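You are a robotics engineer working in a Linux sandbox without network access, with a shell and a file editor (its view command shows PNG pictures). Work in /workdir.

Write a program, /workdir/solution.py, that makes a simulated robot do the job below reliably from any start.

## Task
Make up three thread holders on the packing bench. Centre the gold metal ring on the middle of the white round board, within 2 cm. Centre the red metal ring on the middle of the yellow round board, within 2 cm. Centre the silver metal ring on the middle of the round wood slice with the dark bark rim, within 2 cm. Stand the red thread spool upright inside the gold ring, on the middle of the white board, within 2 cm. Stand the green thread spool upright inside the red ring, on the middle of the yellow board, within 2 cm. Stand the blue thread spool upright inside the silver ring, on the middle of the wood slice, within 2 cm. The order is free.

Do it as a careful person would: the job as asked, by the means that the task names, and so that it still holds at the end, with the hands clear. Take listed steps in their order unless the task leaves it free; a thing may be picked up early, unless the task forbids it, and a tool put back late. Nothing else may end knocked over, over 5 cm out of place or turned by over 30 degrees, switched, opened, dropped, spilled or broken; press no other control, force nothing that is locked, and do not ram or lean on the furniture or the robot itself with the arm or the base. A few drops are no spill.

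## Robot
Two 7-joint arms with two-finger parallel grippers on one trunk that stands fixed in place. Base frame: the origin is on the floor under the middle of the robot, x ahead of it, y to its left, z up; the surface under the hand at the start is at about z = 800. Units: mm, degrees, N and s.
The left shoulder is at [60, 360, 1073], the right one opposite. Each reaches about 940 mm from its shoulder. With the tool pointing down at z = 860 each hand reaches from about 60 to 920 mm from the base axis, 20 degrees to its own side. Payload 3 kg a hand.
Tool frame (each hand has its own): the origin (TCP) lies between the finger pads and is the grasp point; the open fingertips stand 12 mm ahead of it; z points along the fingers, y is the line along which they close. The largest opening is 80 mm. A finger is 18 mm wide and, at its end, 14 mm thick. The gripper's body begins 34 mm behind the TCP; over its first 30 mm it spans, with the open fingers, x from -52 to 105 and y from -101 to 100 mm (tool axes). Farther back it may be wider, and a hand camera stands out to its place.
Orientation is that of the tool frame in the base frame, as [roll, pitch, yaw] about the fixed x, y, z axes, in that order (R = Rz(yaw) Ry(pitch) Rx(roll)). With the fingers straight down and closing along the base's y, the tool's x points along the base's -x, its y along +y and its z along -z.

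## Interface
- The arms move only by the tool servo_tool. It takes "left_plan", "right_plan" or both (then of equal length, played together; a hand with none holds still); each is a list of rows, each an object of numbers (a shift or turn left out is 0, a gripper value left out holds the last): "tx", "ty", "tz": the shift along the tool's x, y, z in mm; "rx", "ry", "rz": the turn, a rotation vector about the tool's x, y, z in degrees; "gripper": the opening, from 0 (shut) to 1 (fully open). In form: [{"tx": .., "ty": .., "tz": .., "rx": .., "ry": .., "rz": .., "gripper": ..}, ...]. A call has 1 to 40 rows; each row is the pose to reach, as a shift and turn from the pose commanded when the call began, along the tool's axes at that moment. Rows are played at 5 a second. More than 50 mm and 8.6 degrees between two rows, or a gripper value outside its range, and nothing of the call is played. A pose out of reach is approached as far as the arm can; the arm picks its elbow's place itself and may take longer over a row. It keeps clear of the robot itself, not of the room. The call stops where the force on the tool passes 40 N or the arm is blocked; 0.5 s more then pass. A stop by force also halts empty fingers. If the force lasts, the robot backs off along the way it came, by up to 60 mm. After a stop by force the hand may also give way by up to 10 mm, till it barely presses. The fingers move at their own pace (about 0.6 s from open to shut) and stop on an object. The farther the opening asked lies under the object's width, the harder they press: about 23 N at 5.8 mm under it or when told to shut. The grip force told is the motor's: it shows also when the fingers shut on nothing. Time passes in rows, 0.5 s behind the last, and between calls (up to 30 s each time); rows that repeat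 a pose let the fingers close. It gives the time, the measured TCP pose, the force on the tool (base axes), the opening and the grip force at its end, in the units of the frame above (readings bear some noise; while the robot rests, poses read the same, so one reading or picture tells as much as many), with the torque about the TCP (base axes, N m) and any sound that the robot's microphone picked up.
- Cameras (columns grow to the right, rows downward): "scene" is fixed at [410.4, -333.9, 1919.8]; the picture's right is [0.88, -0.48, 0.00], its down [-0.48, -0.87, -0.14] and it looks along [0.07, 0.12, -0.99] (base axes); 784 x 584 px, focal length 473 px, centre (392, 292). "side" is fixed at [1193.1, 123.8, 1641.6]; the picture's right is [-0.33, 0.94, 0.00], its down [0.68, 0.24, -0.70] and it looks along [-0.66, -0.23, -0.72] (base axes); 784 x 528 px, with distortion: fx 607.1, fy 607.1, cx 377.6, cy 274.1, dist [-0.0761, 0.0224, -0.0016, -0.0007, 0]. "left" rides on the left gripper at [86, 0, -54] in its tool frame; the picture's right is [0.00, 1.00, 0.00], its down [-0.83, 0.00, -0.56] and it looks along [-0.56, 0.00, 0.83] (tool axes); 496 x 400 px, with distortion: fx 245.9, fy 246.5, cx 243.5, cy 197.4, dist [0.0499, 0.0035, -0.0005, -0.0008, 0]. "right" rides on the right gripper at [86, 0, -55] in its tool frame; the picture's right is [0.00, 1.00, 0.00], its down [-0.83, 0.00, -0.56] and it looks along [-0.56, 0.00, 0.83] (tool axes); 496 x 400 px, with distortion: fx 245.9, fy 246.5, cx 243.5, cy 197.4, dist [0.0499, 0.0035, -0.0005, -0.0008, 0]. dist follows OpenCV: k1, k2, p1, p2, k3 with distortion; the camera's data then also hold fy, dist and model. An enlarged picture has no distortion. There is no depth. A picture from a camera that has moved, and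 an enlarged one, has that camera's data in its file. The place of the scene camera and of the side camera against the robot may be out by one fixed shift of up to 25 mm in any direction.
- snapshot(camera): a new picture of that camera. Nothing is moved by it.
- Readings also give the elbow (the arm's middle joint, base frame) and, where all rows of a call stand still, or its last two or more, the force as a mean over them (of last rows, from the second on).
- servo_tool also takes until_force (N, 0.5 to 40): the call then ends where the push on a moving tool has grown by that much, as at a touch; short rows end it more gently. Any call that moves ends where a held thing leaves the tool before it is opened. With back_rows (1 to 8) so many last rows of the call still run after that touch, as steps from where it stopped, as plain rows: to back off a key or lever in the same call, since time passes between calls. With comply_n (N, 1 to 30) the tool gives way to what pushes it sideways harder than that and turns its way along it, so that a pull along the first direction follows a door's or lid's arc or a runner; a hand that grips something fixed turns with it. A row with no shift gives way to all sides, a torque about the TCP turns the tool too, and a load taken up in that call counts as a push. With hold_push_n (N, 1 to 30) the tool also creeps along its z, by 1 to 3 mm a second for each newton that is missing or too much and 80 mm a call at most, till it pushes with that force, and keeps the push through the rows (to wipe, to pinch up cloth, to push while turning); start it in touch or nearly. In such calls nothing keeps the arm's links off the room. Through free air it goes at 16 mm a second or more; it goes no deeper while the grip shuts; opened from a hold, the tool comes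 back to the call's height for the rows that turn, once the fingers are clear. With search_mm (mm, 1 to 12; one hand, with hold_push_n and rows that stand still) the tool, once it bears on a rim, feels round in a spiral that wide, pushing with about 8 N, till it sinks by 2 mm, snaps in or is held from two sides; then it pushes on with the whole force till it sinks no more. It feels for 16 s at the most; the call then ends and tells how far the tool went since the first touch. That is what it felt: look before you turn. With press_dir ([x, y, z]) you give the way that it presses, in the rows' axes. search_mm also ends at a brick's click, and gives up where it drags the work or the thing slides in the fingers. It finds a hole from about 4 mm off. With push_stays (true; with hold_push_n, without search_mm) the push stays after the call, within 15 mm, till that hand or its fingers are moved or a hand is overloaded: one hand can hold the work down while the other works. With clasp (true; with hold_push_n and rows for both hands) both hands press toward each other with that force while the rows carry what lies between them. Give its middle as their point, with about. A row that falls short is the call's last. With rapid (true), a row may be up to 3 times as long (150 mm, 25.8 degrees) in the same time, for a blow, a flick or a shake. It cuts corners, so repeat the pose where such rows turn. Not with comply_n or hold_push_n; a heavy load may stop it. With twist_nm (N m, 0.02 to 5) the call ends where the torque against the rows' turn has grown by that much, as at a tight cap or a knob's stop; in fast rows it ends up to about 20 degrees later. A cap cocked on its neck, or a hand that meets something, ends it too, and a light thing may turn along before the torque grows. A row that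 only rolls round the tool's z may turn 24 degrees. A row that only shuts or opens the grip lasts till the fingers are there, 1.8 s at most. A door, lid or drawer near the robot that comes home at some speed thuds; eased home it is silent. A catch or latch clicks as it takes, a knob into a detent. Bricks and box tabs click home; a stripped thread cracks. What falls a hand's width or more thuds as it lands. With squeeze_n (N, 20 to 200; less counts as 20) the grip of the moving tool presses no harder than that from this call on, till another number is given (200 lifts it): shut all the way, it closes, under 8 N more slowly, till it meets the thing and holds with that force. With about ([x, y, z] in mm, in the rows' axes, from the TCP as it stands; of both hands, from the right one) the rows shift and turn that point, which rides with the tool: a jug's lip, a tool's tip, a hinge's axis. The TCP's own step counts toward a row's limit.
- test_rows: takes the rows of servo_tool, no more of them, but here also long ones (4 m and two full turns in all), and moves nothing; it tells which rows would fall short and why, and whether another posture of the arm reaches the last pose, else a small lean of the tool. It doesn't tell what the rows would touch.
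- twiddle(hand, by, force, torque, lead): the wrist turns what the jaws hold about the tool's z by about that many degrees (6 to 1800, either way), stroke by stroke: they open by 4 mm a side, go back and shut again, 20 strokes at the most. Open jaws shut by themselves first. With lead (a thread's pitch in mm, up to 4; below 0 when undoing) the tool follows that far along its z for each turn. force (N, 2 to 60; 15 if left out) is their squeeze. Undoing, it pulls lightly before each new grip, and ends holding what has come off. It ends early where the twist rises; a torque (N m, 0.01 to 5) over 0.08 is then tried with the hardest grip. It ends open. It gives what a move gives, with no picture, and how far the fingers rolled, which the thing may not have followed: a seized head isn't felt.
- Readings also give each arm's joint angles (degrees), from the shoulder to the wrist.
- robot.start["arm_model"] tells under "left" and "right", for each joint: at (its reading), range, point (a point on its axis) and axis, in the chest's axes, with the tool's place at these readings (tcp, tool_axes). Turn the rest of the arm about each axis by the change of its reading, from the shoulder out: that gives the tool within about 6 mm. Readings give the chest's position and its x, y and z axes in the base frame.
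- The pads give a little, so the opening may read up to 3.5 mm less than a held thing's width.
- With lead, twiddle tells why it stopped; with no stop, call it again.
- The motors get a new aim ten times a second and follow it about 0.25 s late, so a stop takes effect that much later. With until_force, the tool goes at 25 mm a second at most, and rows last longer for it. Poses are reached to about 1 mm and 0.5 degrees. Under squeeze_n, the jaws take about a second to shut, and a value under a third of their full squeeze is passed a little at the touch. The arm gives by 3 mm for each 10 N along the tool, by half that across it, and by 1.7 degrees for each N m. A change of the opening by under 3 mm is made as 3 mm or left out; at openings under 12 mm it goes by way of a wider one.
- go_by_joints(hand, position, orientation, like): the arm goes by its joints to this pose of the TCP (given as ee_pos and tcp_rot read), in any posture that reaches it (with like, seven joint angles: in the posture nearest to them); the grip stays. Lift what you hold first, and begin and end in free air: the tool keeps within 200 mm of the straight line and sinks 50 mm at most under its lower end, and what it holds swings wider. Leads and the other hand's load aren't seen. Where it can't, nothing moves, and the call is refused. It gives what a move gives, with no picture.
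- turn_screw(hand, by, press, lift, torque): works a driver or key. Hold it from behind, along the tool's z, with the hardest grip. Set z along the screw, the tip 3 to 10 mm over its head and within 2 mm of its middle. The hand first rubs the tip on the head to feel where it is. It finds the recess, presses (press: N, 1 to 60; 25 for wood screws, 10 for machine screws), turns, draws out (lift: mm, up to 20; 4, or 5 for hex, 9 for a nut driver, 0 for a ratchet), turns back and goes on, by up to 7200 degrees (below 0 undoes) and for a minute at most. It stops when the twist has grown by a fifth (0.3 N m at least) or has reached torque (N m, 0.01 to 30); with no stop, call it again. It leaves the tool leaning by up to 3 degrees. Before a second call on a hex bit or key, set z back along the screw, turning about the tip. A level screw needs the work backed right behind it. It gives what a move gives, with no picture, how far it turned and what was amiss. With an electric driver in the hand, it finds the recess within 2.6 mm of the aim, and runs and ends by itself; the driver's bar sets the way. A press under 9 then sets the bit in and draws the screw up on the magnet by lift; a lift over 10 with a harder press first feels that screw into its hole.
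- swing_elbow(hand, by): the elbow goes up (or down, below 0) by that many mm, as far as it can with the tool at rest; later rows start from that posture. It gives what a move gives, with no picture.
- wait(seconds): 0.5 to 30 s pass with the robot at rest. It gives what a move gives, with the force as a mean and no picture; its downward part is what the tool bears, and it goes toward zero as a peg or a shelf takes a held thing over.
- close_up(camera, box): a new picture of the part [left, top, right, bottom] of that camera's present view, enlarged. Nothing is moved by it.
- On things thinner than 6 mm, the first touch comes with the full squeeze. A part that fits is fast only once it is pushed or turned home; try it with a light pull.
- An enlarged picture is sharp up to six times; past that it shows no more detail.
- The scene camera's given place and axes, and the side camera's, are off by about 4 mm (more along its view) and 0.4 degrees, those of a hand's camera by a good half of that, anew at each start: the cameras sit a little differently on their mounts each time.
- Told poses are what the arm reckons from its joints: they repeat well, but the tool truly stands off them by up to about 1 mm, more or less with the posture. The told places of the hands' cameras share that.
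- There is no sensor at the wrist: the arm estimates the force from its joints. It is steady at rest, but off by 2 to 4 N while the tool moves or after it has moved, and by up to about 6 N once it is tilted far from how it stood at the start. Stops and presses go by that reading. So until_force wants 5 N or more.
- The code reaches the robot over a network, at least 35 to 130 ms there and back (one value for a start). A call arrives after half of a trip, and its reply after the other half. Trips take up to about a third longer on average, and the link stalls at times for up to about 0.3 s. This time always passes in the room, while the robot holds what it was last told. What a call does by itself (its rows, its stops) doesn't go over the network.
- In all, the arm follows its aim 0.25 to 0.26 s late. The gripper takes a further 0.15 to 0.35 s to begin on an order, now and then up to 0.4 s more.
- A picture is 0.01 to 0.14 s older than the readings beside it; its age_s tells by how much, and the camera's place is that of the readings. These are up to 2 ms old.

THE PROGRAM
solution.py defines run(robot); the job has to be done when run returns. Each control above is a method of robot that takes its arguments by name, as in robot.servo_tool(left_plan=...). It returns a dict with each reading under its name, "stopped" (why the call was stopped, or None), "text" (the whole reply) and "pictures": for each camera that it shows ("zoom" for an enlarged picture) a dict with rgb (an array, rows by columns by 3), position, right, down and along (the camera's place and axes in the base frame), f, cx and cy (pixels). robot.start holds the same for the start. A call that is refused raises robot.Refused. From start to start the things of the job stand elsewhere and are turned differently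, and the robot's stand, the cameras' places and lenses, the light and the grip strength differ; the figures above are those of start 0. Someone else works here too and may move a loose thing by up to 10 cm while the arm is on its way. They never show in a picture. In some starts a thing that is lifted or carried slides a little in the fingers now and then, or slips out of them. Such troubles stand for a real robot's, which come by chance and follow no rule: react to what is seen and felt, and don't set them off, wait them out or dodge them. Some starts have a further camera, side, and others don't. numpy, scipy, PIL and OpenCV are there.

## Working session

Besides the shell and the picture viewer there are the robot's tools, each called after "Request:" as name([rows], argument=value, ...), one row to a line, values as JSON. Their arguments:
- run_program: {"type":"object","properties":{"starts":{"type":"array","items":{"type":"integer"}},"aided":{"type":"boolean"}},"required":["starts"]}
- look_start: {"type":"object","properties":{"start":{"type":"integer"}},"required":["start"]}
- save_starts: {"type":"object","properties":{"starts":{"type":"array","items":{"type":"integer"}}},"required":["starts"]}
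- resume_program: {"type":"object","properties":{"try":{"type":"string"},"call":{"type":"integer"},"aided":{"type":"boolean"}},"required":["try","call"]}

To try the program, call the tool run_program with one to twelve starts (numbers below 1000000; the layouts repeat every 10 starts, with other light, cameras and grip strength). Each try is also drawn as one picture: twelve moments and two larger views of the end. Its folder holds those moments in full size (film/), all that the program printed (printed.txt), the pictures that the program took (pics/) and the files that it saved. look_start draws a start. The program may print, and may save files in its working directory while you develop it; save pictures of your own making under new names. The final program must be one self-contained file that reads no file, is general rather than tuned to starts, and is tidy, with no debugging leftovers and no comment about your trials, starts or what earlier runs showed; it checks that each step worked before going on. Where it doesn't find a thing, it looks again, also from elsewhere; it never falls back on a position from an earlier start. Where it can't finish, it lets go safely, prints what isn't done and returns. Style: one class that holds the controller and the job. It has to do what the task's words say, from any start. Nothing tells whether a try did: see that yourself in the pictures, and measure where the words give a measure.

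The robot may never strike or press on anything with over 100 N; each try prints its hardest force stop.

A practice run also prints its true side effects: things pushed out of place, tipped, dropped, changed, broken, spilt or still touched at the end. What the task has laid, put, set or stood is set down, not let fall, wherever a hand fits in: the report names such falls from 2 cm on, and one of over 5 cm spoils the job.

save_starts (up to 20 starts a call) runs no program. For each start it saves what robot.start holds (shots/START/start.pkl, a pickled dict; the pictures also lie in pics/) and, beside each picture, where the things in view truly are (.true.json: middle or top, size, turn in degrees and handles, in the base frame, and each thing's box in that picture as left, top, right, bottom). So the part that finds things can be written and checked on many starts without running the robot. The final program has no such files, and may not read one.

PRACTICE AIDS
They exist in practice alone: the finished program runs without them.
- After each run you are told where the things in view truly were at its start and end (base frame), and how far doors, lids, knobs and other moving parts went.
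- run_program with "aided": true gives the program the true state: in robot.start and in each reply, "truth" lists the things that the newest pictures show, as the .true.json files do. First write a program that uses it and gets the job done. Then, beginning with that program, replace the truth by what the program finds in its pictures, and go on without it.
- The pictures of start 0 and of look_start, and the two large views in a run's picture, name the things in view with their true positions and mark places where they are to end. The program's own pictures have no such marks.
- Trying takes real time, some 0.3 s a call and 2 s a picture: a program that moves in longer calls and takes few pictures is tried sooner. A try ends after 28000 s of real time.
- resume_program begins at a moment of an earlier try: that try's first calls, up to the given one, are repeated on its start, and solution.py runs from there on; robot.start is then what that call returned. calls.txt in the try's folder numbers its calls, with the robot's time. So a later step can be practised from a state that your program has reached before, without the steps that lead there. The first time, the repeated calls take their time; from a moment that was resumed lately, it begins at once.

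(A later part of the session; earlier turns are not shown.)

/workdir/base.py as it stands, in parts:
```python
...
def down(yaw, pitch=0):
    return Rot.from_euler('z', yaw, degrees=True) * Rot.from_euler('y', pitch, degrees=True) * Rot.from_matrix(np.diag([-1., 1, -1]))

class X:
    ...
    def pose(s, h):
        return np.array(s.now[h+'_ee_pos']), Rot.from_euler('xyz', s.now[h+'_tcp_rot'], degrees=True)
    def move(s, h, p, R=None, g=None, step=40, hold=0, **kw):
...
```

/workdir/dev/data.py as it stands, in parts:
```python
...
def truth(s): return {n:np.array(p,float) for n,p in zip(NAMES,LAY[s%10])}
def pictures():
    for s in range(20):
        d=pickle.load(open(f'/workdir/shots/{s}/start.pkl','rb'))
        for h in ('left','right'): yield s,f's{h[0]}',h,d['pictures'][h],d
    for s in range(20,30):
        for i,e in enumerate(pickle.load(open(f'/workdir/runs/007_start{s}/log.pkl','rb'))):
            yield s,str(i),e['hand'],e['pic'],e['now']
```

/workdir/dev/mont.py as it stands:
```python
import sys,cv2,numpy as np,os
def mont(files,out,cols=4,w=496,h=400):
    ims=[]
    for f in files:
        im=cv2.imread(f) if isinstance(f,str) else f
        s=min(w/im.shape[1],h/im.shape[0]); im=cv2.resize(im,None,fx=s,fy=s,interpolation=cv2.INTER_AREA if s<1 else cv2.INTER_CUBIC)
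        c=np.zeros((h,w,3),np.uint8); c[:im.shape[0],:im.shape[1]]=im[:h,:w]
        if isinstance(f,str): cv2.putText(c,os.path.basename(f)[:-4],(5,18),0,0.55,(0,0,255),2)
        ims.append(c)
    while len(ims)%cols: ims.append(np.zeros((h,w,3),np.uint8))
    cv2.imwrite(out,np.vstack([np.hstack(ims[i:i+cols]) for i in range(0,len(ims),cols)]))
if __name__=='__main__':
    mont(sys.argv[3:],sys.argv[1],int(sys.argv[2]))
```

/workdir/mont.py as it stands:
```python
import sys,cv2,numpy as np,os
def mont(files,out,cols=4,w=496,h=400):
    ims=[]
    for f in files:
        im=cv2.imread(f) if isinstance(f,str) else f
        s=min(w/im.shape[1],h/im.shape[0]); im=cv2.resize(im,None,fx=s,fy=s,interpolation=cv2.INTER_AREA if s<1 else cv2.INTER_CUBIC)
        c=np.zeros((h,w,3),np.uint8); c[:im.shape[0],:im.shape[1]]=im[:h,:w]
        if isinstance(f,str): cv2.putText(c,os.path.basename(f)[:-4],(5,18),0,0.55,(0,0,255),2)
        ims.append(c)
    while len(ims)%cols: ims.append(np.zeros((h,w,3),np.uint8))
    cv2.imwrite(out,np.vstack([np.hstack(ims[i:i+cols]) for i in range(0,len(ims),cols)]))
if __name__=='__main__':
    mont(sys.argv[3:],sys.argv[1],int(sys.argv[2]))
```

View /workdir/view/a.png

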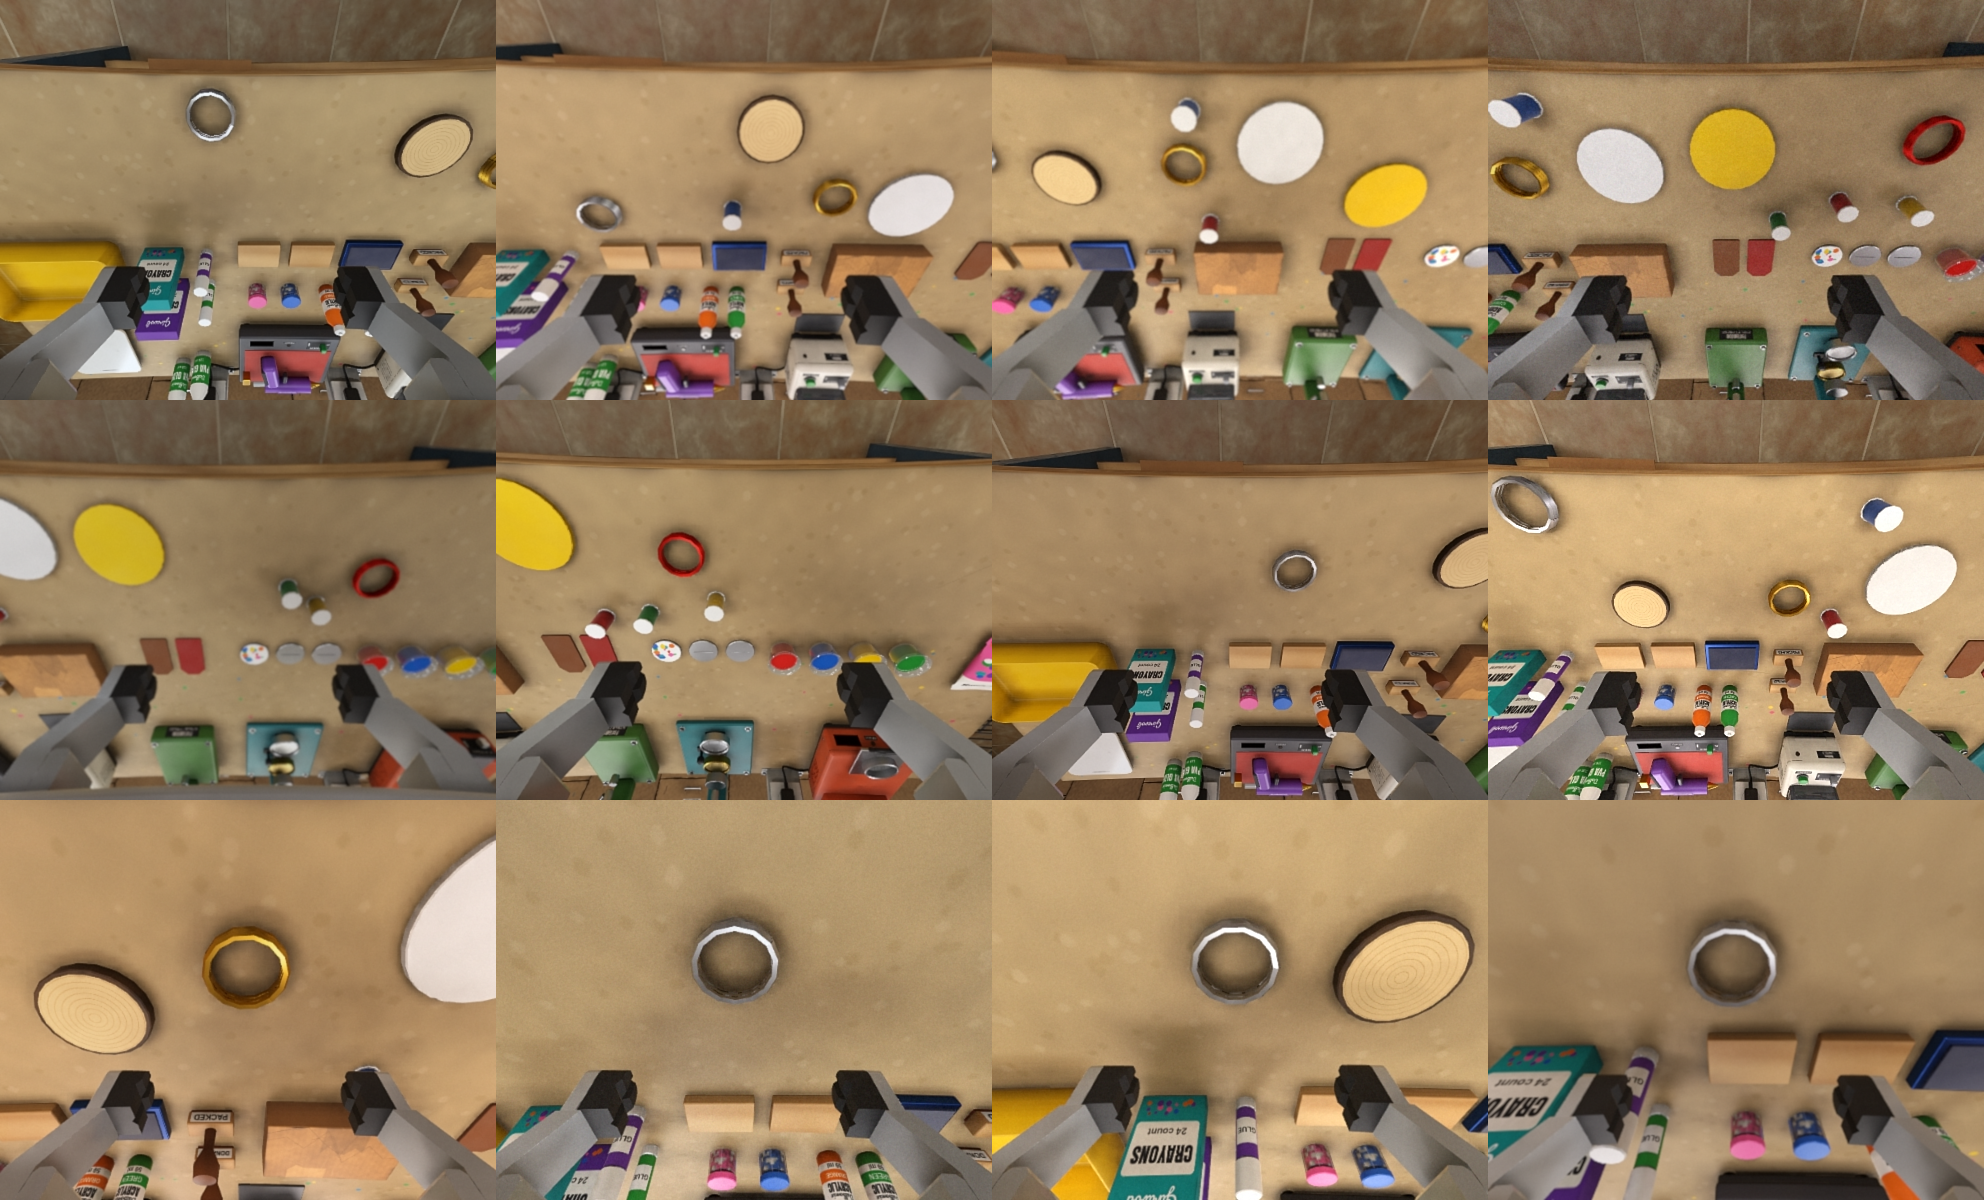

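```bash
cd /workdir; cat > dev/col.py <<'E'
from data import *
import cv2, collections
def proj(p,P):
    d=P-p['position']; z=d@p['along']; x=d@p['right']/z; y=d@p['down']/z
    k=p['dist']; r2=x*x+y*y; s=1+k[0]*r2+k[1]*r2*r2
    return np.c_[p['cx']+p['f']*x*s, p['cy']+p['fy']*y*s]
S=collections.defaultdict(list); tabs=[]
A=np.linspace(0,2*np.pi,24,endpoint=False); U=np.c_[np.cos(A),np.sin(A),0*A]
for s,t,h,p,n in pictures():
    im=p['rgb'].astype(np.float32)
    def samp(P):
        uv=proj(p,P); ok=(uv[:,0]>0)&(uv[:,0]<495)&(uv[:,1]>0)&(uv[:,1]<262)
        uv=uv[ok]
        if len(uv)==0: return np.zeros((0,3))
        return cv2.remap(im,uv[:,0:1].astype('f')-.5,uv[:,1:2].astype('f')-.5,1)[:,0]
    G=np.array([[x,y,800] for x in range(510,760,10) for y in range(-700,700,10)],float)
    g=samp(G); tab=np.median(g,0); tabs.append(tab)
    def add(k,P):
        c=samp(P)
        if len(c): S[k].append(np.log((c+10)/(tab+10)))
    S['table'].append(np.log((g[::5]+10)/(tab+10)))
    for k,xy in truth(s).items():
        c=np.r_[xy,800]; v=p['position']-c; dist=np.linalg.norm(v); ob=np.hypot(*v[:2])/v[2]; v[2]=0; v/=np.linalg.norm(v)
        if 'board' in k: add(k,c+U*45+[0,0,8])
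        if 'slice' in k:
            add(k,c+U*30+[0,0,12]); add('bark top',c+U*43.5+[0,0,12])
            if ob>.4: add('bark side',c+U[U@v>.6]*45+[0,0,7])
        if 'ring' in k:
            add(k+' top',c+U*29.5+[0,0,16])
            if ob>.4: add(k+' out',c+U[U@v>.6]*32+[0,0,9]); add(k+' in',c+U[U@v<-.6]*27+[0,0,9])
            if ob<.6: add('hole',c+U*8)
        if 'spool' in k:
            add('flange',c+U*8+[0,0,42])
            if ob>.4: add(k,c+U[U@v>.6]*13+[0,0,17])
    sh={3:-50,8:-50,5:50,9:50}.get(s%10,0)
    add('box',np.array([840,-90+sh,830])+U*40); add('plaque',np.array([810,-450+sh,812])+U*20); add('tagred',np.array([820,165+sh,804])+U*15); add('tagbrown',np.array([820,100+sh,804])+U*15)
tabs=np.array(tabs); print(np.percentile(tabs,[0,10,50,90,100],axis=0))
for k,v in S.items():
    v=np.vstack(v); f=np.c_[v.max(1)*0+v[:,:2].mean(1),v[:,0]-v[:,1],v[:,2]-v[:,1]]
    q=np.percentile(f,[3,15,50,85,97],axis=0)
    print(f'{k:18s}',*[n+' '+' '.join(f'{x:5.2f}' for x in q[:,i])+' |' for i,n in enumerate('lab')])
E
python3 dev/col.py
```

```text
[[142.         115.78515625  82.48046875]
 [155.36787109 126.9890625   89.39560547]
 [173.45751953 142.88598633 102.74804688]
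 [195.74599609 164.68242187 120.6515625 ]
 [220.625      188.03125    138.8515625 ]]
table              l -0.52 -0.13 -0.00  0.11  0.34 | a -0.15 -0.02  0.00  0.02  0.06 | b -1.03 -0.01  0.01  0.04  0.29 |
white board        l  0.22  0.26  0.32  0.40  0.43 | a -0.18 -0.16 -0.15 -0.14 -0.13 | b  0.27  0.28  0.30  0.31  0.32 |
red ring top       l -1.30 -1.01 -0.60 -0.22 -0.03 | a  0.01  0.23  1.08  1.55  1.80 | b -0.11 -0.02  0.05  0.14  0.21 |
hole               l -0.38 -0.31 -0.23 -0.17 -0.12 | a -0.02 -0.00  0.01  0.02  0.03 | b -0.03 -0.02  0.00  0.02  0.04 |
yellow board       l  0.16  0.20  0.28  0.34  0.40 | a -0.11 -0.01  0.02  0.04  0.05 | b -1.25 -1.19 -1.10 -1.03 -0.92 |
flange             l  0.22  0.28  0.35  0.42  0.46 | a -0.18 -0.17 -0.15 -0.14 -0.12 | b  0.25  0.27  0.29  0.31  0.34 |
red spool          l -1.12 -1.00 -0.83 -0.63 -0.41 | a  0.17  0.47  0.76  0.98  1.08 | b  0.14  0.18  0.21  0.25  0.29 |
yellow spool       l -0.60 -0.51 -0.36 -0.23 -0.14 | a -0.01  0.05  0.09  0.12  0.14 | b -1.00 -0.83 -0.57 -0.29  0.02 |
tagred             l -0.63 -0.54 -0.46 -0.39 -0.35 | a  0.72  0.75  0.78  0.82  0.84 | b  0.19  0.21  0.23  0.25  0.29 |
tagbrown           l -0.57 -0.46 -0.40 -0.34 -0.28 | a  0.24  0.25  0.27  0.29  0.30 | b -0.07 -0.05 -0.03 -0.00  0.04 |
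gold ring top      l -0.73 -0.49 -0.24  0.05  0.29 | a -0.05  0.02  0.10  0.19  0.27 | b -1.23 -0.89 -0.51 -0.14 -0.00 |
gold ring out      l -0.79 -0.69 -0.48 -0.21  0.08 | a  0.04  0.09  0.16  0.22  0.25 | b -1.27 -0.99 -0.79 -0.33 -0.03 |
gold ring in       l -1.17 -1.03 -0.84 -0.61 -0.14 | a  0.09  0.20  0.30  0.34  0.40 | b -1.43 -1.26 -0.94 -0.56 -0.19 |
wood slice         l  0.11  0.16  0.21  0.27  0.35 | a -0.07 -0.03 -0.01  0.00  0.01 | b -0.05 -0.03 -0.01  0.01  0.03 |
bark top           l -1.31 -0.89 -0.37  0.02  0.21 | a -0.03 -0.00  0.03  0.10  0.17 | b -0.14 -0.05  0.01  0.04  0.09 |
bark side          l -1.55 -1.39 -1.00 -0.43 -0.27 | a  0.00  0.02  0.10  0.16  0.21 | b -0.21 -0.11 -0.02  0.03  0.08 |
blue spool         l -1.40 -1.31 -1.11 -0.83 -0.36 | a -0.61 -0.51 -0.36 -0.23 -0.11 | b  0.31  0.57  0.72  0.83  0.88 |
red ring out       l -1.50 -1.31 -1.07 -0.57 -0.38 | a  0.02  0.52  1.58  1.78  1.93 | b -0.15 -0.06  0.03  0.12  0.20 |
red ring in        l -1.77 -1.62 -1.43 -1.16 -0.78 | a  0.41  1.21  1.54  1.77  1.93 | b -0.12 -0.05  0.06  0.20  0.30 |
green spool        l -1.22 -1.10 -0.88 -0.67 -0.31 | a -0.84 -0.75 -0.56 -0.41 -0.18 | b -0.39 -0.32 -0.17 -0.04  0.14 |
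silver ring top    l -0.72 -0.45 -0.19  0.13  0.36 | a -0.16 -0.14 -0.09 -0.02  0.01 | b  0.03  0.08  0.22  0.28  0.30 |
silver ring out    l -0.69 -0.59 -0.40 -0.08  0.14 | a -0.16 -0.14 -0.10 -0.02  0.01 | b  0.01  0.10  0.25  0.30  0.32 |
silver ring in     l -1.01 -0.91 -0.76 -0.48 -0.11 | a -0.11 -0.07 -0.01  0.03  0.05 | b -0.03  0.01  0.08  0.20  0.27 |
box                l -0.22 -0.15 -0.05  0.08  0.12 | a  0.11  0.12  0.14  0.17  0.18 | b -0.19 -0.16 -0.12 -0.06 -0.02 |
plaque             l -0.06  0.01  0.10  0.15  0.18 | a  0.04  0.05  0.06  0.10  0.12 | b -0.12 -0.09 -0.05 -0.02 -0.00 |
```

```bash
cd /workdir; cat > dev/col2.py <<'E'
from data import *
import cv2
last=None
for s,t,h,p,n in pictures():
    if s not in (20,24,27): continue
    im=np.log(p['rgb'].astype(np.float32)+10)[90:230]
    print(s,t,h,np.median(im[...,1]).round(2),np.median(im[...,0]-im[...,1]).round(3),np.median(im[...,2]-im[...,1]).round(3), end=' | ')
print()
import glob
for f in sorted(glob.glob('/workdir/runs/002_start0/pics/*left.png')):
    im=np.log(cv2.imread(f)[...,::-1].astype(np.float32)+10)[20:230]
    print(f[-12:-9],np.median(im[...,1]).round(2),np.median(im[...,0]-im[...,1]).round(3),np.median(im[...,2]-im[...,1]).round(3), end=' | ')
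from mont import mont
out=[]
for s,t,h,p,n in pictures():
    if (s,t) in [(20,'3'),(23,'0'),(27,'3'),(24,'1'),(28,'10'),(25,'11')]:
        im=np.log(cv2.GaussianBlur(p['rgb'].astype(np.float32),(0,0),1)+10); a=im[...,0]-im[...,1]; b=im[...,2]-im[...,1]
        a-=np.median(a[90:230]); b-=np.median(b[90:230]); l=im[...,1]-np.median(im[90:230,:,1])
        d=np.hypot(a,b)
        out.append(np.dstack([np.clip(d/.12,0,1)*255,(d>.07)*255,(l<-.3)*255]).astype(np.uint8))
mont(out,'/workdir/view/a.png',3)
E
python3 dev/col2.py
```

```text
20 0 left 4.85 0.181 -0.304 | 20 1 right 5.02 0.137 -0.285 | 20 2 left 5.02 0.181 -0.297 | 20 3 right 5.12 0.134 -0.282 | 20 4 left 4.91 0.185 -0.3 | 20 5 right 5.12 0.137 -0.28 | 20 6 left 4.9 0.184 -0.304 | 20 7 left 4.96 0.194 -0.312 | 20 8 left 4.88 0.184 -0.299 | 20 9 left 4.91 0.186 -0.297 | 20 10 right 5.04 0.147 -0.288 | 20 11 right 5.07 0.144 -0.282 | 20 12 right 5.14 0.14 -0.286 | 20 13 right 4.9 0.154 -0.29 | 24 0 left 4.96 0.159 -0.284 | 24 1 right 5.14 0.171 -0.288 | 24 2 left 4.87 0.155 -0.285 | 24 3 right 5.12 0.168 -0.284 | 24 4 left 4.98 0.158 -0.286 | 24 5 right 5.14 0.172 -0.285 | 24 6 left 4.87 0.162 -0.285 | 24 7 left 4.92 0.159 -0.28 | 24 8 left 4.87 0.161 -0.279 | 24 9 right 5.03 0.181 -0.29 | 24 10 right 5.01 0.178 -0.292 | 24 11 right 5.09 0.177 -0.29 | 24 12 right 5.11 0.187 -0.292 | 24 13 right 4.96 0.185 -0.294 | 27 0 left 5.04 0.196 -0.323 | 27 1 right 5.12 0.182 -0.332 | 27 2 left 5.1 0.195 -0.319 | 27 3 right 5.2 0.18 -0.326 | 27 4 left 4.98 0.199 -0.319 | 27 5 right 5.15 0.187 -0.327 | 27 6 left 4.88 0.201 -0.32 | 27 7 left 4.93 0.196 -0.316 | 27 8 left 4.95 0.199 -0.318 | 27 9 right 5.14 0.189 -0.328 | 27 10 right 5.0 0.195 -0.333 | 27 11 right 5.2 0.186 -0.332 | 27 12 right 5.05 0.197 -0.328 | 27 13 right 5.08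 0.196 -0.329 | 
000 4.91 0.168 -0.301 | 002 4.84 0.168 -0.304 | 005 4.62 0.178 -0.32 | 009 4.62 0.178 -0.32 | 012 4.85 0.178 -0.31 | 018 4.89 0.174 -0.304 | 021 4.82 0.168 -0.3 | 024 4.7 0.169 -0.306 | 026 4.77 0.169 -0.305 | 031 4.9 0.168 -0.304 | 037 4.81 0.173 -0.304 | 
```

View /workdir/view/a.png

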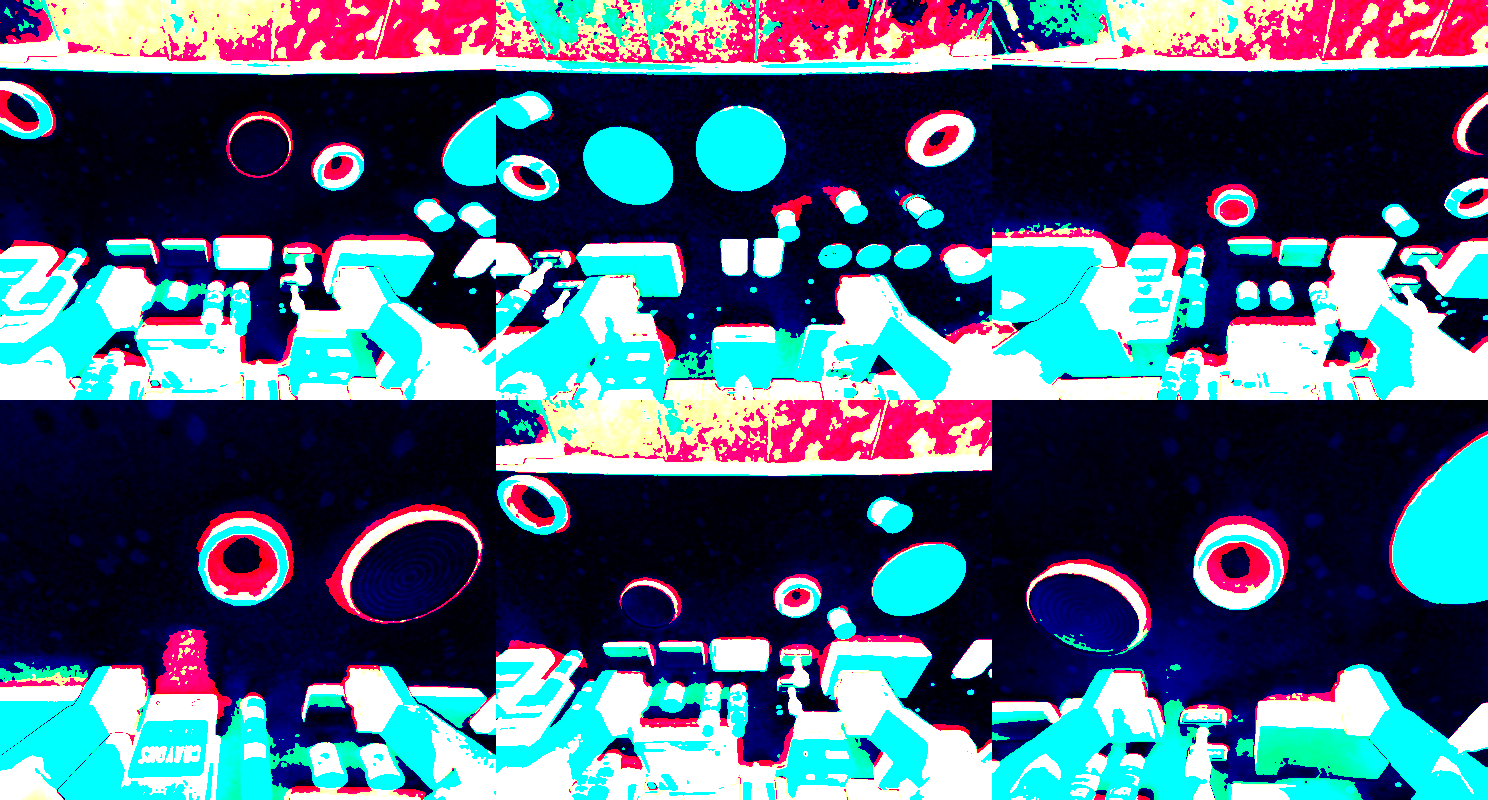

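```bash
cd /workdir; cat > dev/vision.py <<'E'
"""Make up three thread holders: a ring centred on each board, a spool upright in each ring."""
from collections import namedtuple
from types import SimpleNamespace

import cv2
import numpy as np
from scipy import ndimage
from scipy.sparse import coo_matrix
from scipy.sparse.csgraph import dijkstra
from scipy.spatial.transform import Rotation

Shape = namedtuple("Shape", "kind colour radius height")
Place = namedtuple("Place", "centre axis score")

THINGS = {
    "white board": Shape("board", "white", 60.0, 8.0),
    "yellow board": Shape("board", "yellow", 60.0, 8.0),
    "wood slice": Shape("board", "bark", 45.0, 12.0),
    "gold ring": Shape("ring", "yellow", 32.3, 16.0),
    "red ring": Shape("ring", "red", 32.3, 16.0),
    "silver ring": Shape("ring", "grey", 32.3, 16.0),
    "red spool": Shape("spool", "red", 14.8, 42.0),
    "green spool": Shape("spool", "green", 14.8, 42.0),
    "blue spool": Shape("spool", "blue", 14.8, 42.0),
    "yellow spool": Shape("spool", "yellow", 14.8, 42.0),
}
BENCH_Z = 800.0
RING_BORE = 27.0
UP = np.array([0.0, 0.0, 1.0])
CIRCLE = np.array([[np.cos(a), np.sin(a)] for a in np.linspace(0, 2 * np.pi, 24, endpoint=False)])


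# ---------------------------------------------------------------- pictures

def ramp(values, zero, one):
    return np.clip((values - zero) / (one - zero), 0, 1).astype(np.float32)


def colour_maps(rgb):
    """Rate each pixel from 0 to 1 for each colour, judged against the bench's own tan."""
    logs = np.log(cv2.GaussianBlur(rgb.astype(np.float32), (0, 0), 0.7) + 10)
    light = logs[..., :2].mean(axis=2)
    red, blue = logs[..., 0] - logs[..., 1], logs[..., 2] - logs[..., 1]
    counts, reds, blues = np.histogram2d(red[::2, ::2].ravel(), blue[::2, ::2].ravel(), 40,
                                         [[0.02, 0.42], [-0.55, -0.15]])
    i, j = np.unravel_index(ndimage.gaussian_filter(counts, 1).argmax(), counts.shape)
    tan = np.hypot(red - reds[i:i + 2].mean(), blue - blues[j:j + 2].mean()) < 0.05
    if tan.any():
        light, red, blue = (plane - np.median(plane[tan]) for plane in (light, red, blue))
    off_tan = cv2.GaussianBlur(np.hypot(red, blue), (0, 0), 0.8)
    pale = (2 * blue - red) / 0.75
    grey = ramp(pale, 0.25, 0.6) * ramp(pale, 1.8, 1.4) * ramp(np.abs(2 * red + blue), 0.45, 0.25)
    shade = cv2.morphologyEx(light, cv2.MORPH_BLACKHAT, np.ones((31, 31), np.uint8))
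    return {
        "bare": ramp(off_tan, 0.09, 0.05) * ramp(light, -1.0, -0.7),
        "bark": ramp(shade, 0.3, 0.7) * ramp(off_tan, 0.5, 0.35) * (1 - grey),
        "grey": grey,
        "white": grey * ramp(light, -0.6, -0.3),
        "yellow": ramp(blue, -0.2, -0.5) * ramp(red, -0.3, -0.15) * ramp(red, 0.65, 0.45),
        "red": ramp(red, 0.3, 0.55) * ramp(blue, -0.5, -0.3),
        "green": ramp(red, -0.18, -0.38) * ramp(blue, 0.25, 0.05),
        "blue": ramp(blue, 0.38, 0.55) * ramp(red, -0.05, -0.2),
    }


def make_view(picture):
    """Turn a camera picture into an undistorted view with colour maps."""
    lens = np.array([[picture["f"], 0, picture["cx"]],
                     [0, picture.get("fy", picture["f"]), picture["cy"]], [0, 0, 1]])
    dist = np.asarray(picture.get("dist", np.zeros(5)), float)
    rgb = np.ascontiguousarray(picture["rgb"])
    axes = np.array([picture["right"], picture["down"], picture["along"]])
    seen = cv2.undistort(np.ones(rgb.shape[:2], np.float32), lens, dist) > 0.99
    return SimpleNamespace(position=np.asarray(picture["position"], float), matrix=lens @ axes,
                           focal=picture["f"], seen=seen.astype(np.float32),
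                           maps=colour_maps(cv2.undistort(rgb, lens, dist)))


def to_pixels(view, points):
    rays = (np.asarray(points, float) - view.position) @ view.matrix.T
    return rays[..., :2] / np.maximum(rays[..., 2:], 1.0)


def to_level(view, pixel, z):
    """The point at height z that a pixel shows."""
    ray = np.linalg.solve(view.matrix, [pixel[0], pixel[1], 1.0])
    return view.position + ray * (z - view.position[2]) / min(ray[2], -0.05)


def paint(canvas, pixels, value):
    hull = cv2.convexHull(np.round(np.clip(pixels, -2000, 2000) * 8).astype(np.int32))
    cv2.fillConvexPoly(canvas, hull, value, cv2.LINE_8, 3)


def cylinder(centre, axis, radius, low, high):
    """Points on both rims of a cylinder."""
    side = np.cross(axis, [1.0, 0, 0] if abs(axis[0]) < 0.8 else UP)
    side /= np.linalg.norm(side)
    rim = centre + radius * CIRCLE @ np.array([side, np.cross(axis, side)])
    return np.vstack([rim + low * axis, rim + high * axis])


def sketch(view, shape, centre, axis):
    """Draw how a thing would look there: the corner of the patch and (colour, part, surround) masks."""
    radius, half = shape.radius, shape.height / 2
    if axis @ (view.position - centre) < 0:
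        axis = -axis
    depth = view.matrix[2] @ (centre - view.position)
    if depth < 1.5 * radius:
        return None
    band = int(max(3, round(4 * view.focal / depth)))
    outline = to_pixels(view, cylinder(centre, axis, radius, -half, half))
    corner = np.floor(outline.min(axis=0)).astype(int) - band
    size = np.ceil(outline.max(axis=0)).astype(int) + band + 1 - corner
    if size.max() > 450:
        return None

    def solid(r, low, high):
        canvas = np.zeros(size[::-1], np.uint8)
        paint(canvas, to_pixels(view, cylinder(centre, axis, r, low, high)) - corner, 1)
        return canvas > 0

    def around(mask):
        return (cv2.dilate(mask.astype(np.uint8), cv2.getStructuringElement(
            cv2.MORPH_ELLIPSE, (2 * band + 1, 2 * band + 1))) > 0) & ~mask

    if shape.kind == "spool":
        near = solid(radius, half - 3, half)
        thread = solid(radius - 2, 3 - half, half - 3) & ~near
        flanges = near | (solid(radius, -half, 3 - half) & ~thread)
        return corner, [(shape.colour, thread, around(thread)), ("white", flanges, around(flanges) & thread)]
    body = solid(radius, -half, half)
    if shape.kind == "ring":
        mouth = solid(RING_BORE, half, half)
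        wall = body & ~(mouth & solid(RING_BORE, -half, -half))
        return corner, [(shape.colour, body & ~mouth if shape.colour == "grey" else wall, around(wall))]
    if shape.colour == "bark":
        face = solid(radius - 2.5, half, half)
        rim = face & ~solid(radius - 8, half, half)
        return corner, [("bark", body & ~face, around(body) | rim), ("bare", rim, None)]
    return corner, [(shape.colour, body & ~solid(radius - 12, half, half), around(body))]


def match(view, shape, centre, axis, reach):
    """Slide a thing's sketch up to reach pixels over the view; the best Place, or None if out of sight."""
    drawn = sketch(view, shape, centre, axis)
    if drawn is None:
        return None
    corner, parts = drawn
    height, width = parts[0][1].shape
    shift = np.array([[1, 0, reach - corner[0]], [0, 1, reach - corner[1]]], float)

    def window(plane):
        return cv2.warpAffine(plane, shift, (width + 2 * reach, height + 2 * reach), flags=cv2.INTER_NEAREST)

    def mean(plane, mask):
        mask = mask.astype(np.float32)
        count = cv2.matchTemplate(seen, mask, cv2.TM_CCORR)
        return cv2.matchTemplate(plane, mask, cv2.TM_CCORR) / np.maximum(count, 1), count / max(mask.sum(), 1)

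    seen = window(view.seen)
    score, in_sight = 1.0, True
    for colour, part, surround in parts:
        if part.sum() < 25:
            return None
        plane = window(view.maps[colour]) * seen
        inside, share = mean(plane, part)
        outside = 0 if surround is None else mean(plane, surround)[0]
        score = score * np.clip(inside - outside, 0, 1) ** (1 / len(parts))
        in_sight = in_sight & (share > 0.55)
    if not in_sight[reach, reach]:
        return None
    score = score * in_sight
    row, column = np.unravel_index(score.argmax(), score.shape)
    pixel = to_pixels(view, centre) + [column - reach, row - reach]
    return Place(to_level(view, pixel, centre[2]), axis, float(score[row, column]))
E
cat > dev/t1.py <<'E'
from data import *; from vision import *
import time,collections,sys
def scan(view,shape,axis,z):
    out=[]
    present=cv2.blur(view.maps[shape.colour]*view.seen,(61,61))
    for v in range(20,view.seen.shape[0],40):
        for u in range(20,view.seen.shape[1],40):
            c=to_level(view,(u,v),z)
            if present[v,u]>0.01 and 450<c[0]<950:
                p=match(view,shape,c,axis,24)
                if p and p.score>.15: out.append(p)
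    res=[]
    for p in sorted(out,key=lambda p:-p.score):
        if all(np.linalg.norm(p.centre-q.centre)>25 for q in res) and len(res)<4:
            q=match(view,shape,p.centre,axis,6)
            if q: res.append(q)
    return res
T=collections.defaultdict(list); F=collections.defaultdict(list); E=collections.defaultdict(list); tt=0;n=0
for s,t,h,p,now in pictures():
    t0=time.time()
    v=make_view(p); v.seen[268:,:160]=0; v.seen[268:,335:]=0
    for k,xy in truth(s).items():
        sh=THINGS[k]; c=np.r_[xy,800+sh.height/2]
        m=match(v,sh,c,UP,8)
        if m:
            T[k].append((m.score,s,t)); E[(s,h)].append(m.centre-c)
        for q in scan(v,sh,UP,c[2]):
            if np.linalg.norm(q.centre-c)>25: F[k].append((round(q.score,2),s,t,q.centre[:2].round().tolist()))
    tt+=time.time()-t0;n+=1
print(tt/n)
for k in THINGS:
    print(k,len(T[k]),np.percentile([x[0] for x in T[k]],[0,5,25,50,100]).round(2),[x[1:] for x in sorted(T[k])[:3]]); print('    false',sorted(F[k])[::-1][:4])
for k,e in E.items():
    if k[0]>=20: e=np.array(e); print(k,np.median(e,0)[:2].round(1),e.std(0)[:2].round(1),end=' | ')
print(); print(np.array([np.median(e,0)[:2] for e in E.values()]).std(0), np.abs([np.median(e,0)[:2] for e in E.values()]).max(0))
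E
python3 dev/t1.py
```

```text
1.2181172808011373
white board 78 [0.66 0.83 0.88 0.9  0.94] [(21, '10'), (2, 'sl'), (4, 'sr')]
    false [(0.55, 27, '6', [821.0, 256.0]), (0.51, 25, '7', [835.0, 433.0]), (0.47, 29, '6', [843.0, 380.0]), (0.47, 29, '0', [817.0, 439.0])]
yellow board 59 [0.76 0.81 0.88 0.9  0.95] [(15, 'sl'), (21, '5'), (3, 'sl')]
    false [(0.46, 27, '1', [835.0, -867.0]), (0.46, 26, '1', [833.0, -869.0]), (0.46, 23, '1', [833.0, -927.0]), (0.46, 21, '1', [835.0, -869.0])]
wood slice 64 [0.59 0.63 0.74 0.78 0.87] [(23, '13'), (6, 'sr'), (27, '11')]
    false [(0.5, 22, '10', [823.0, -553.0]), (0.49, 27, '10', [818.0, -548.0]), (0.48, 22, '10', [822.0, -444.0]), (0.47, 28, '11', [820.0, -489.0])]
gold ring 86 [0.55 0.62 0.69 0.73 0.84] [(13, 'sr'), (29, '13'), (24, '0')]
    false [(0.36, 20, '4', [850.0, 679.0]), (0.35, 24, '4', [853.0, 677.0]), (0.34, 22, '7', [648.0, 131.0]), (0.33, 22, '4', [854.0, 681.0])]
red ring 64 [0.51 0.65 0.74 0.79 0.89] [(24, '8'), (24, '6'), (24, '4')]
    false [(0.42, 26, '7', [804.0, 164.0]), (0.37, 13, 'sl', [811.0, 109.0]), (0.35, 21, '6', [800.0, 166.0]), (0.32, 25, '2', [840.0, 592.0])]
silver ring 51 [0.58 0.6  0.68 0.74 0.87] [(26, '11'), (26, '1'), (27, '1')]
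    false [(0.73, 28, '9', [822.0, 536.0]), (0.69, 20, '9', [819.0, 584.0]), (0.61, 29, '6', [876.0, 568.0]), (0.61, 28, '4', [823.0, 536.0])]
red spool 82 [0.13 0.62 0.73 0.76 0.89] [(6, 'sl'), (26, '0'), (26, '2')]
    false [(0.48, 4, 'sl', [822.0, 520.0]), (0.46, 11, 'sl', [812.0, 529.0]), (0.46, 3, 'sl', [812.0, 479.0]), (0.45, 6, 'sl', [833.0, 513.0])]
green spool 77 [0.47 0.73 0.79 0.83 0.92] [(22, '2'), (24, '4'), (24, '6')]
    false [(0.6, 19, 'sr', [917.0, -294.0]), (0.6, 9, 'sr', [1012.0, -314.0]), (0.6, 8, 'sr', [990.0, -413.0]), (0.59, 17, 'sr', [993.0, -345.0])]
blue spool 71 [0.45 0.59 0.75 0.78 0.92] [(26, '5'), (22, '5'), (13, 'sr')]
    false [(0.46, 6, 'sl', [825.0, 595.0]), (0.44, 18, 'sl', [822.0, 545.0]), (0.42, 12, 'sl', [820.0, 599.0]), (0.41, 23, '4', [831.0, 546.0])]
yellow spool 76 [0.45 0.58 0.67 0.71 0.86] [(24, '0'), (12, 'sl'), (29, '8')]
    false [(0.45, 6, 'sl', [816.0, 671.0]), (0.41, 12, 'sl', [828.0, 672.0]), (0.36, 28, '4', [820.0, 619.0]), (0.36, 23, '4', [828.0, 624.0])]
(20, 'left') [-1.7 -2.4] [0.6 0.9] | (20, 'right') [-1.5 -0.4] [1.1 1.1] | (21, 'left') [-1.6  3.4] [0.7 0.9] | (21, 'right') [1.9 2.3] [2.1 4. ] | (22, 'left') [ 1.7 -0.5] [0.9 0.8] | (22, 'right') [ 1.7 -2.2] [0.8 0.8] | (23, 'left') [ 3.9 -2. ] [2.2 2.8] | (23, 'right') [ 1.7 -2.9] [1.3 2.4] | (24, 'left') [2.6 0.2] [1.1 3.2] | (24, 'right') [-2.1 -2.5] [0.6 0.7] | (25, 'left') [-4.7  0.7] [1.4 0.9] | (25, 'right') [-3.3 -1.1] [1.1 0.9] | (26, 'left') [0.  0.3] [1.1 1. ] | (26, 'right') [ 3.3 -3.7] [1.4 0.6] | (27, 'left') [-0.  -0.7] [1. 1.] | (27, 'right') [ 3.3 -0.2] [1.1 1.1] | (28, 'left') [-2.  -1.6] [1.2 0.5] | (28, 'right') [3.2 2.3] [1.1 1.1] | (29, 'left') [ 3.  -4.5] [1.4 1.1] | (29, 'right') [-3.2 -3.6] [1.7 0.9] | 
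[2.45034253 2.16236898] [5.72532226 5.05163954]
```

```bash
cd /workdir; cp base.py solution.py; cat >> solution.py <<'E'

def run(robot):
    x = X(robot)
    import io, contextlib
    with contextlib.redirect_stdout(io.StringIO()):
        x.move('left', [574, 357, 900], down(0), g=50)
    for z in (840, 836, 832, 828, 824, 818):
        with contextlib.redirect_stdout(io.StringIO()):
            x.move('left', [574, 357, z], down(0), step=20)
            x.move('left', [574, 357, z], down(0), g=0, hold=3)
            w = x.now['left_grip_width']
            if z in (832, 824): robot.close_up(camera='left', box=[190, 210, 310, 360])
            x.move('left', [574, 357, z], down(0), g=50, hold=1)
        print(z, w)
    with contextlib.redirect_stdout(io.StringIO()):
        x.move('left', [574, 357, 900], down(0))
    p, R = x.pose('left')
    for ang, z in ((-40, 815), (-40, 920), (-10, 815)):
        for d in (740, 760, 780, 800):
            t = np.array([60 + d*np.cos(np.radians(ang)), 360 + d*np.sin(np.radians(ang)), z])
            v = R.inv().apply(t - p)
            print(ang, z, d, robot.test_rows(left_plan=[dict(tx=v[0], ty=v[1], tz=v[2])])['text'][:110])
E
```

```text
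(no output)
```

Request:
run_program(starts=[1])

```text
start 1: the program ran to its end; ended at 30 s after 34 calls; force stops 0; side effects: none; picture: runs/008_start1/film.png
truly, at the start (base frame, mm): wire coil middle [676.0, -191.0, 808.0], turned 0.0 degrees; round board middle [695.0, -70.0, 804.0], turned -5.0 degrees; wire coil middle [646.0, 252.0, 808.0], turned -57.0 degrees; round board middle [618.0, 110.0, 804.0], turned -31.0 degrees; wire coil middle [711.0, -568.0, 808.0], turned -68.0 degrees; wood slice middle [570.0, -299.0, 806.0], turned -18.0 degrees; thread spool middle [746.0, 121.0, 821.0], turned 126.0 degrees; thread spool middle [574.0, 357.0, 821.0], turned 19.0 degrees; thread spool middle [700.0, -351.0, 821.0], turned -72.0 degrees; rubber stamp middle [810.0, -235.0, 835.0], turned -90.0 degrees; ink pad middle [810.0, -340.0, 807.0], turned 90.0 degrees; thread spool middle [690.0, 390.0, 821.0], turned 90.0 degrees; leather tag middle [820.0, 165.0, 802.0], turned -90.0 degrees; leather tag middle [820.0, 100.0, 802.0], turned -90.0 degrees; wooden plaque middle [810.0, -450.0, 806.0], turned -90.0 degrees; rubber stamp middle [895.0, -235.0, 835.0], turned -90.0 degrees
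truly, at the end (base frame, mm): wire coil middle [676.0, -191.0, 808.0], turned 0.0 degrees; round board middle [695.0, -70.0, 804.0], turned -5.0 degrees; wire coil middle [646.0, 252.0, 808.0], turned -57.0 degrees; round board middle [618.0, 110.0, 804.0], turned -31.0 degrees; wire coil middle [711.0, -568.0, 808.0], turned -68.0 degrees; wood slice middle [570.0, -299.0, 806.0], turned -18.0 degrees; thread spool middle [746.0, 121.0, 821.0], turned 126.0 degrees; thread spool middle [573.0, 357.0, 821.0], turned 20.0 degrees; thread spool middle [700.0, -351.0, 821.0], turned -72.0 degrees; thread spool middle [690.0, 390.0, 821.0], turned 90.0 degrees; badge back middle [810.0, 360.0, 803.0], turned 90.0 degrees; badge front middle [810.0, 290.0, 803.0], turned 90.0 degrees; badge back middle [810.0, 430.0, 803.0], turned 90.0 degrees; paint pot middle [810.0, 510.0, 818.0], turned 90.0 degrees; rubber stamp middle [810.0, -235.0, 835.0], turned -90.0 degrees; leather tag middle [820.0, 165.0, 802.0], turned -90.0 degrees
840 29.2
836 29.5
832 29.5
828 29.5
824 29.5
818 29.5
-40 815 740 every row is in reach
-40 815 760 every row is in reach
-40 815 780 every row is in reach
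-40 815 800 every row is in reach
-40 920 740 every row is in reach
-40 920 760 every row is in reach
-40 920 780 every row is in reach
-40 920 800 left hand would fall short: row 1 (row 1: the arm would meet the other arm; short by 24.0 mm and 0.0 degrees; 
-10 815 740 every row is in reach
-10 815 760 every row is in reach
-10 815 780 every row is in reach
-10 815 800 every row is in reach
```

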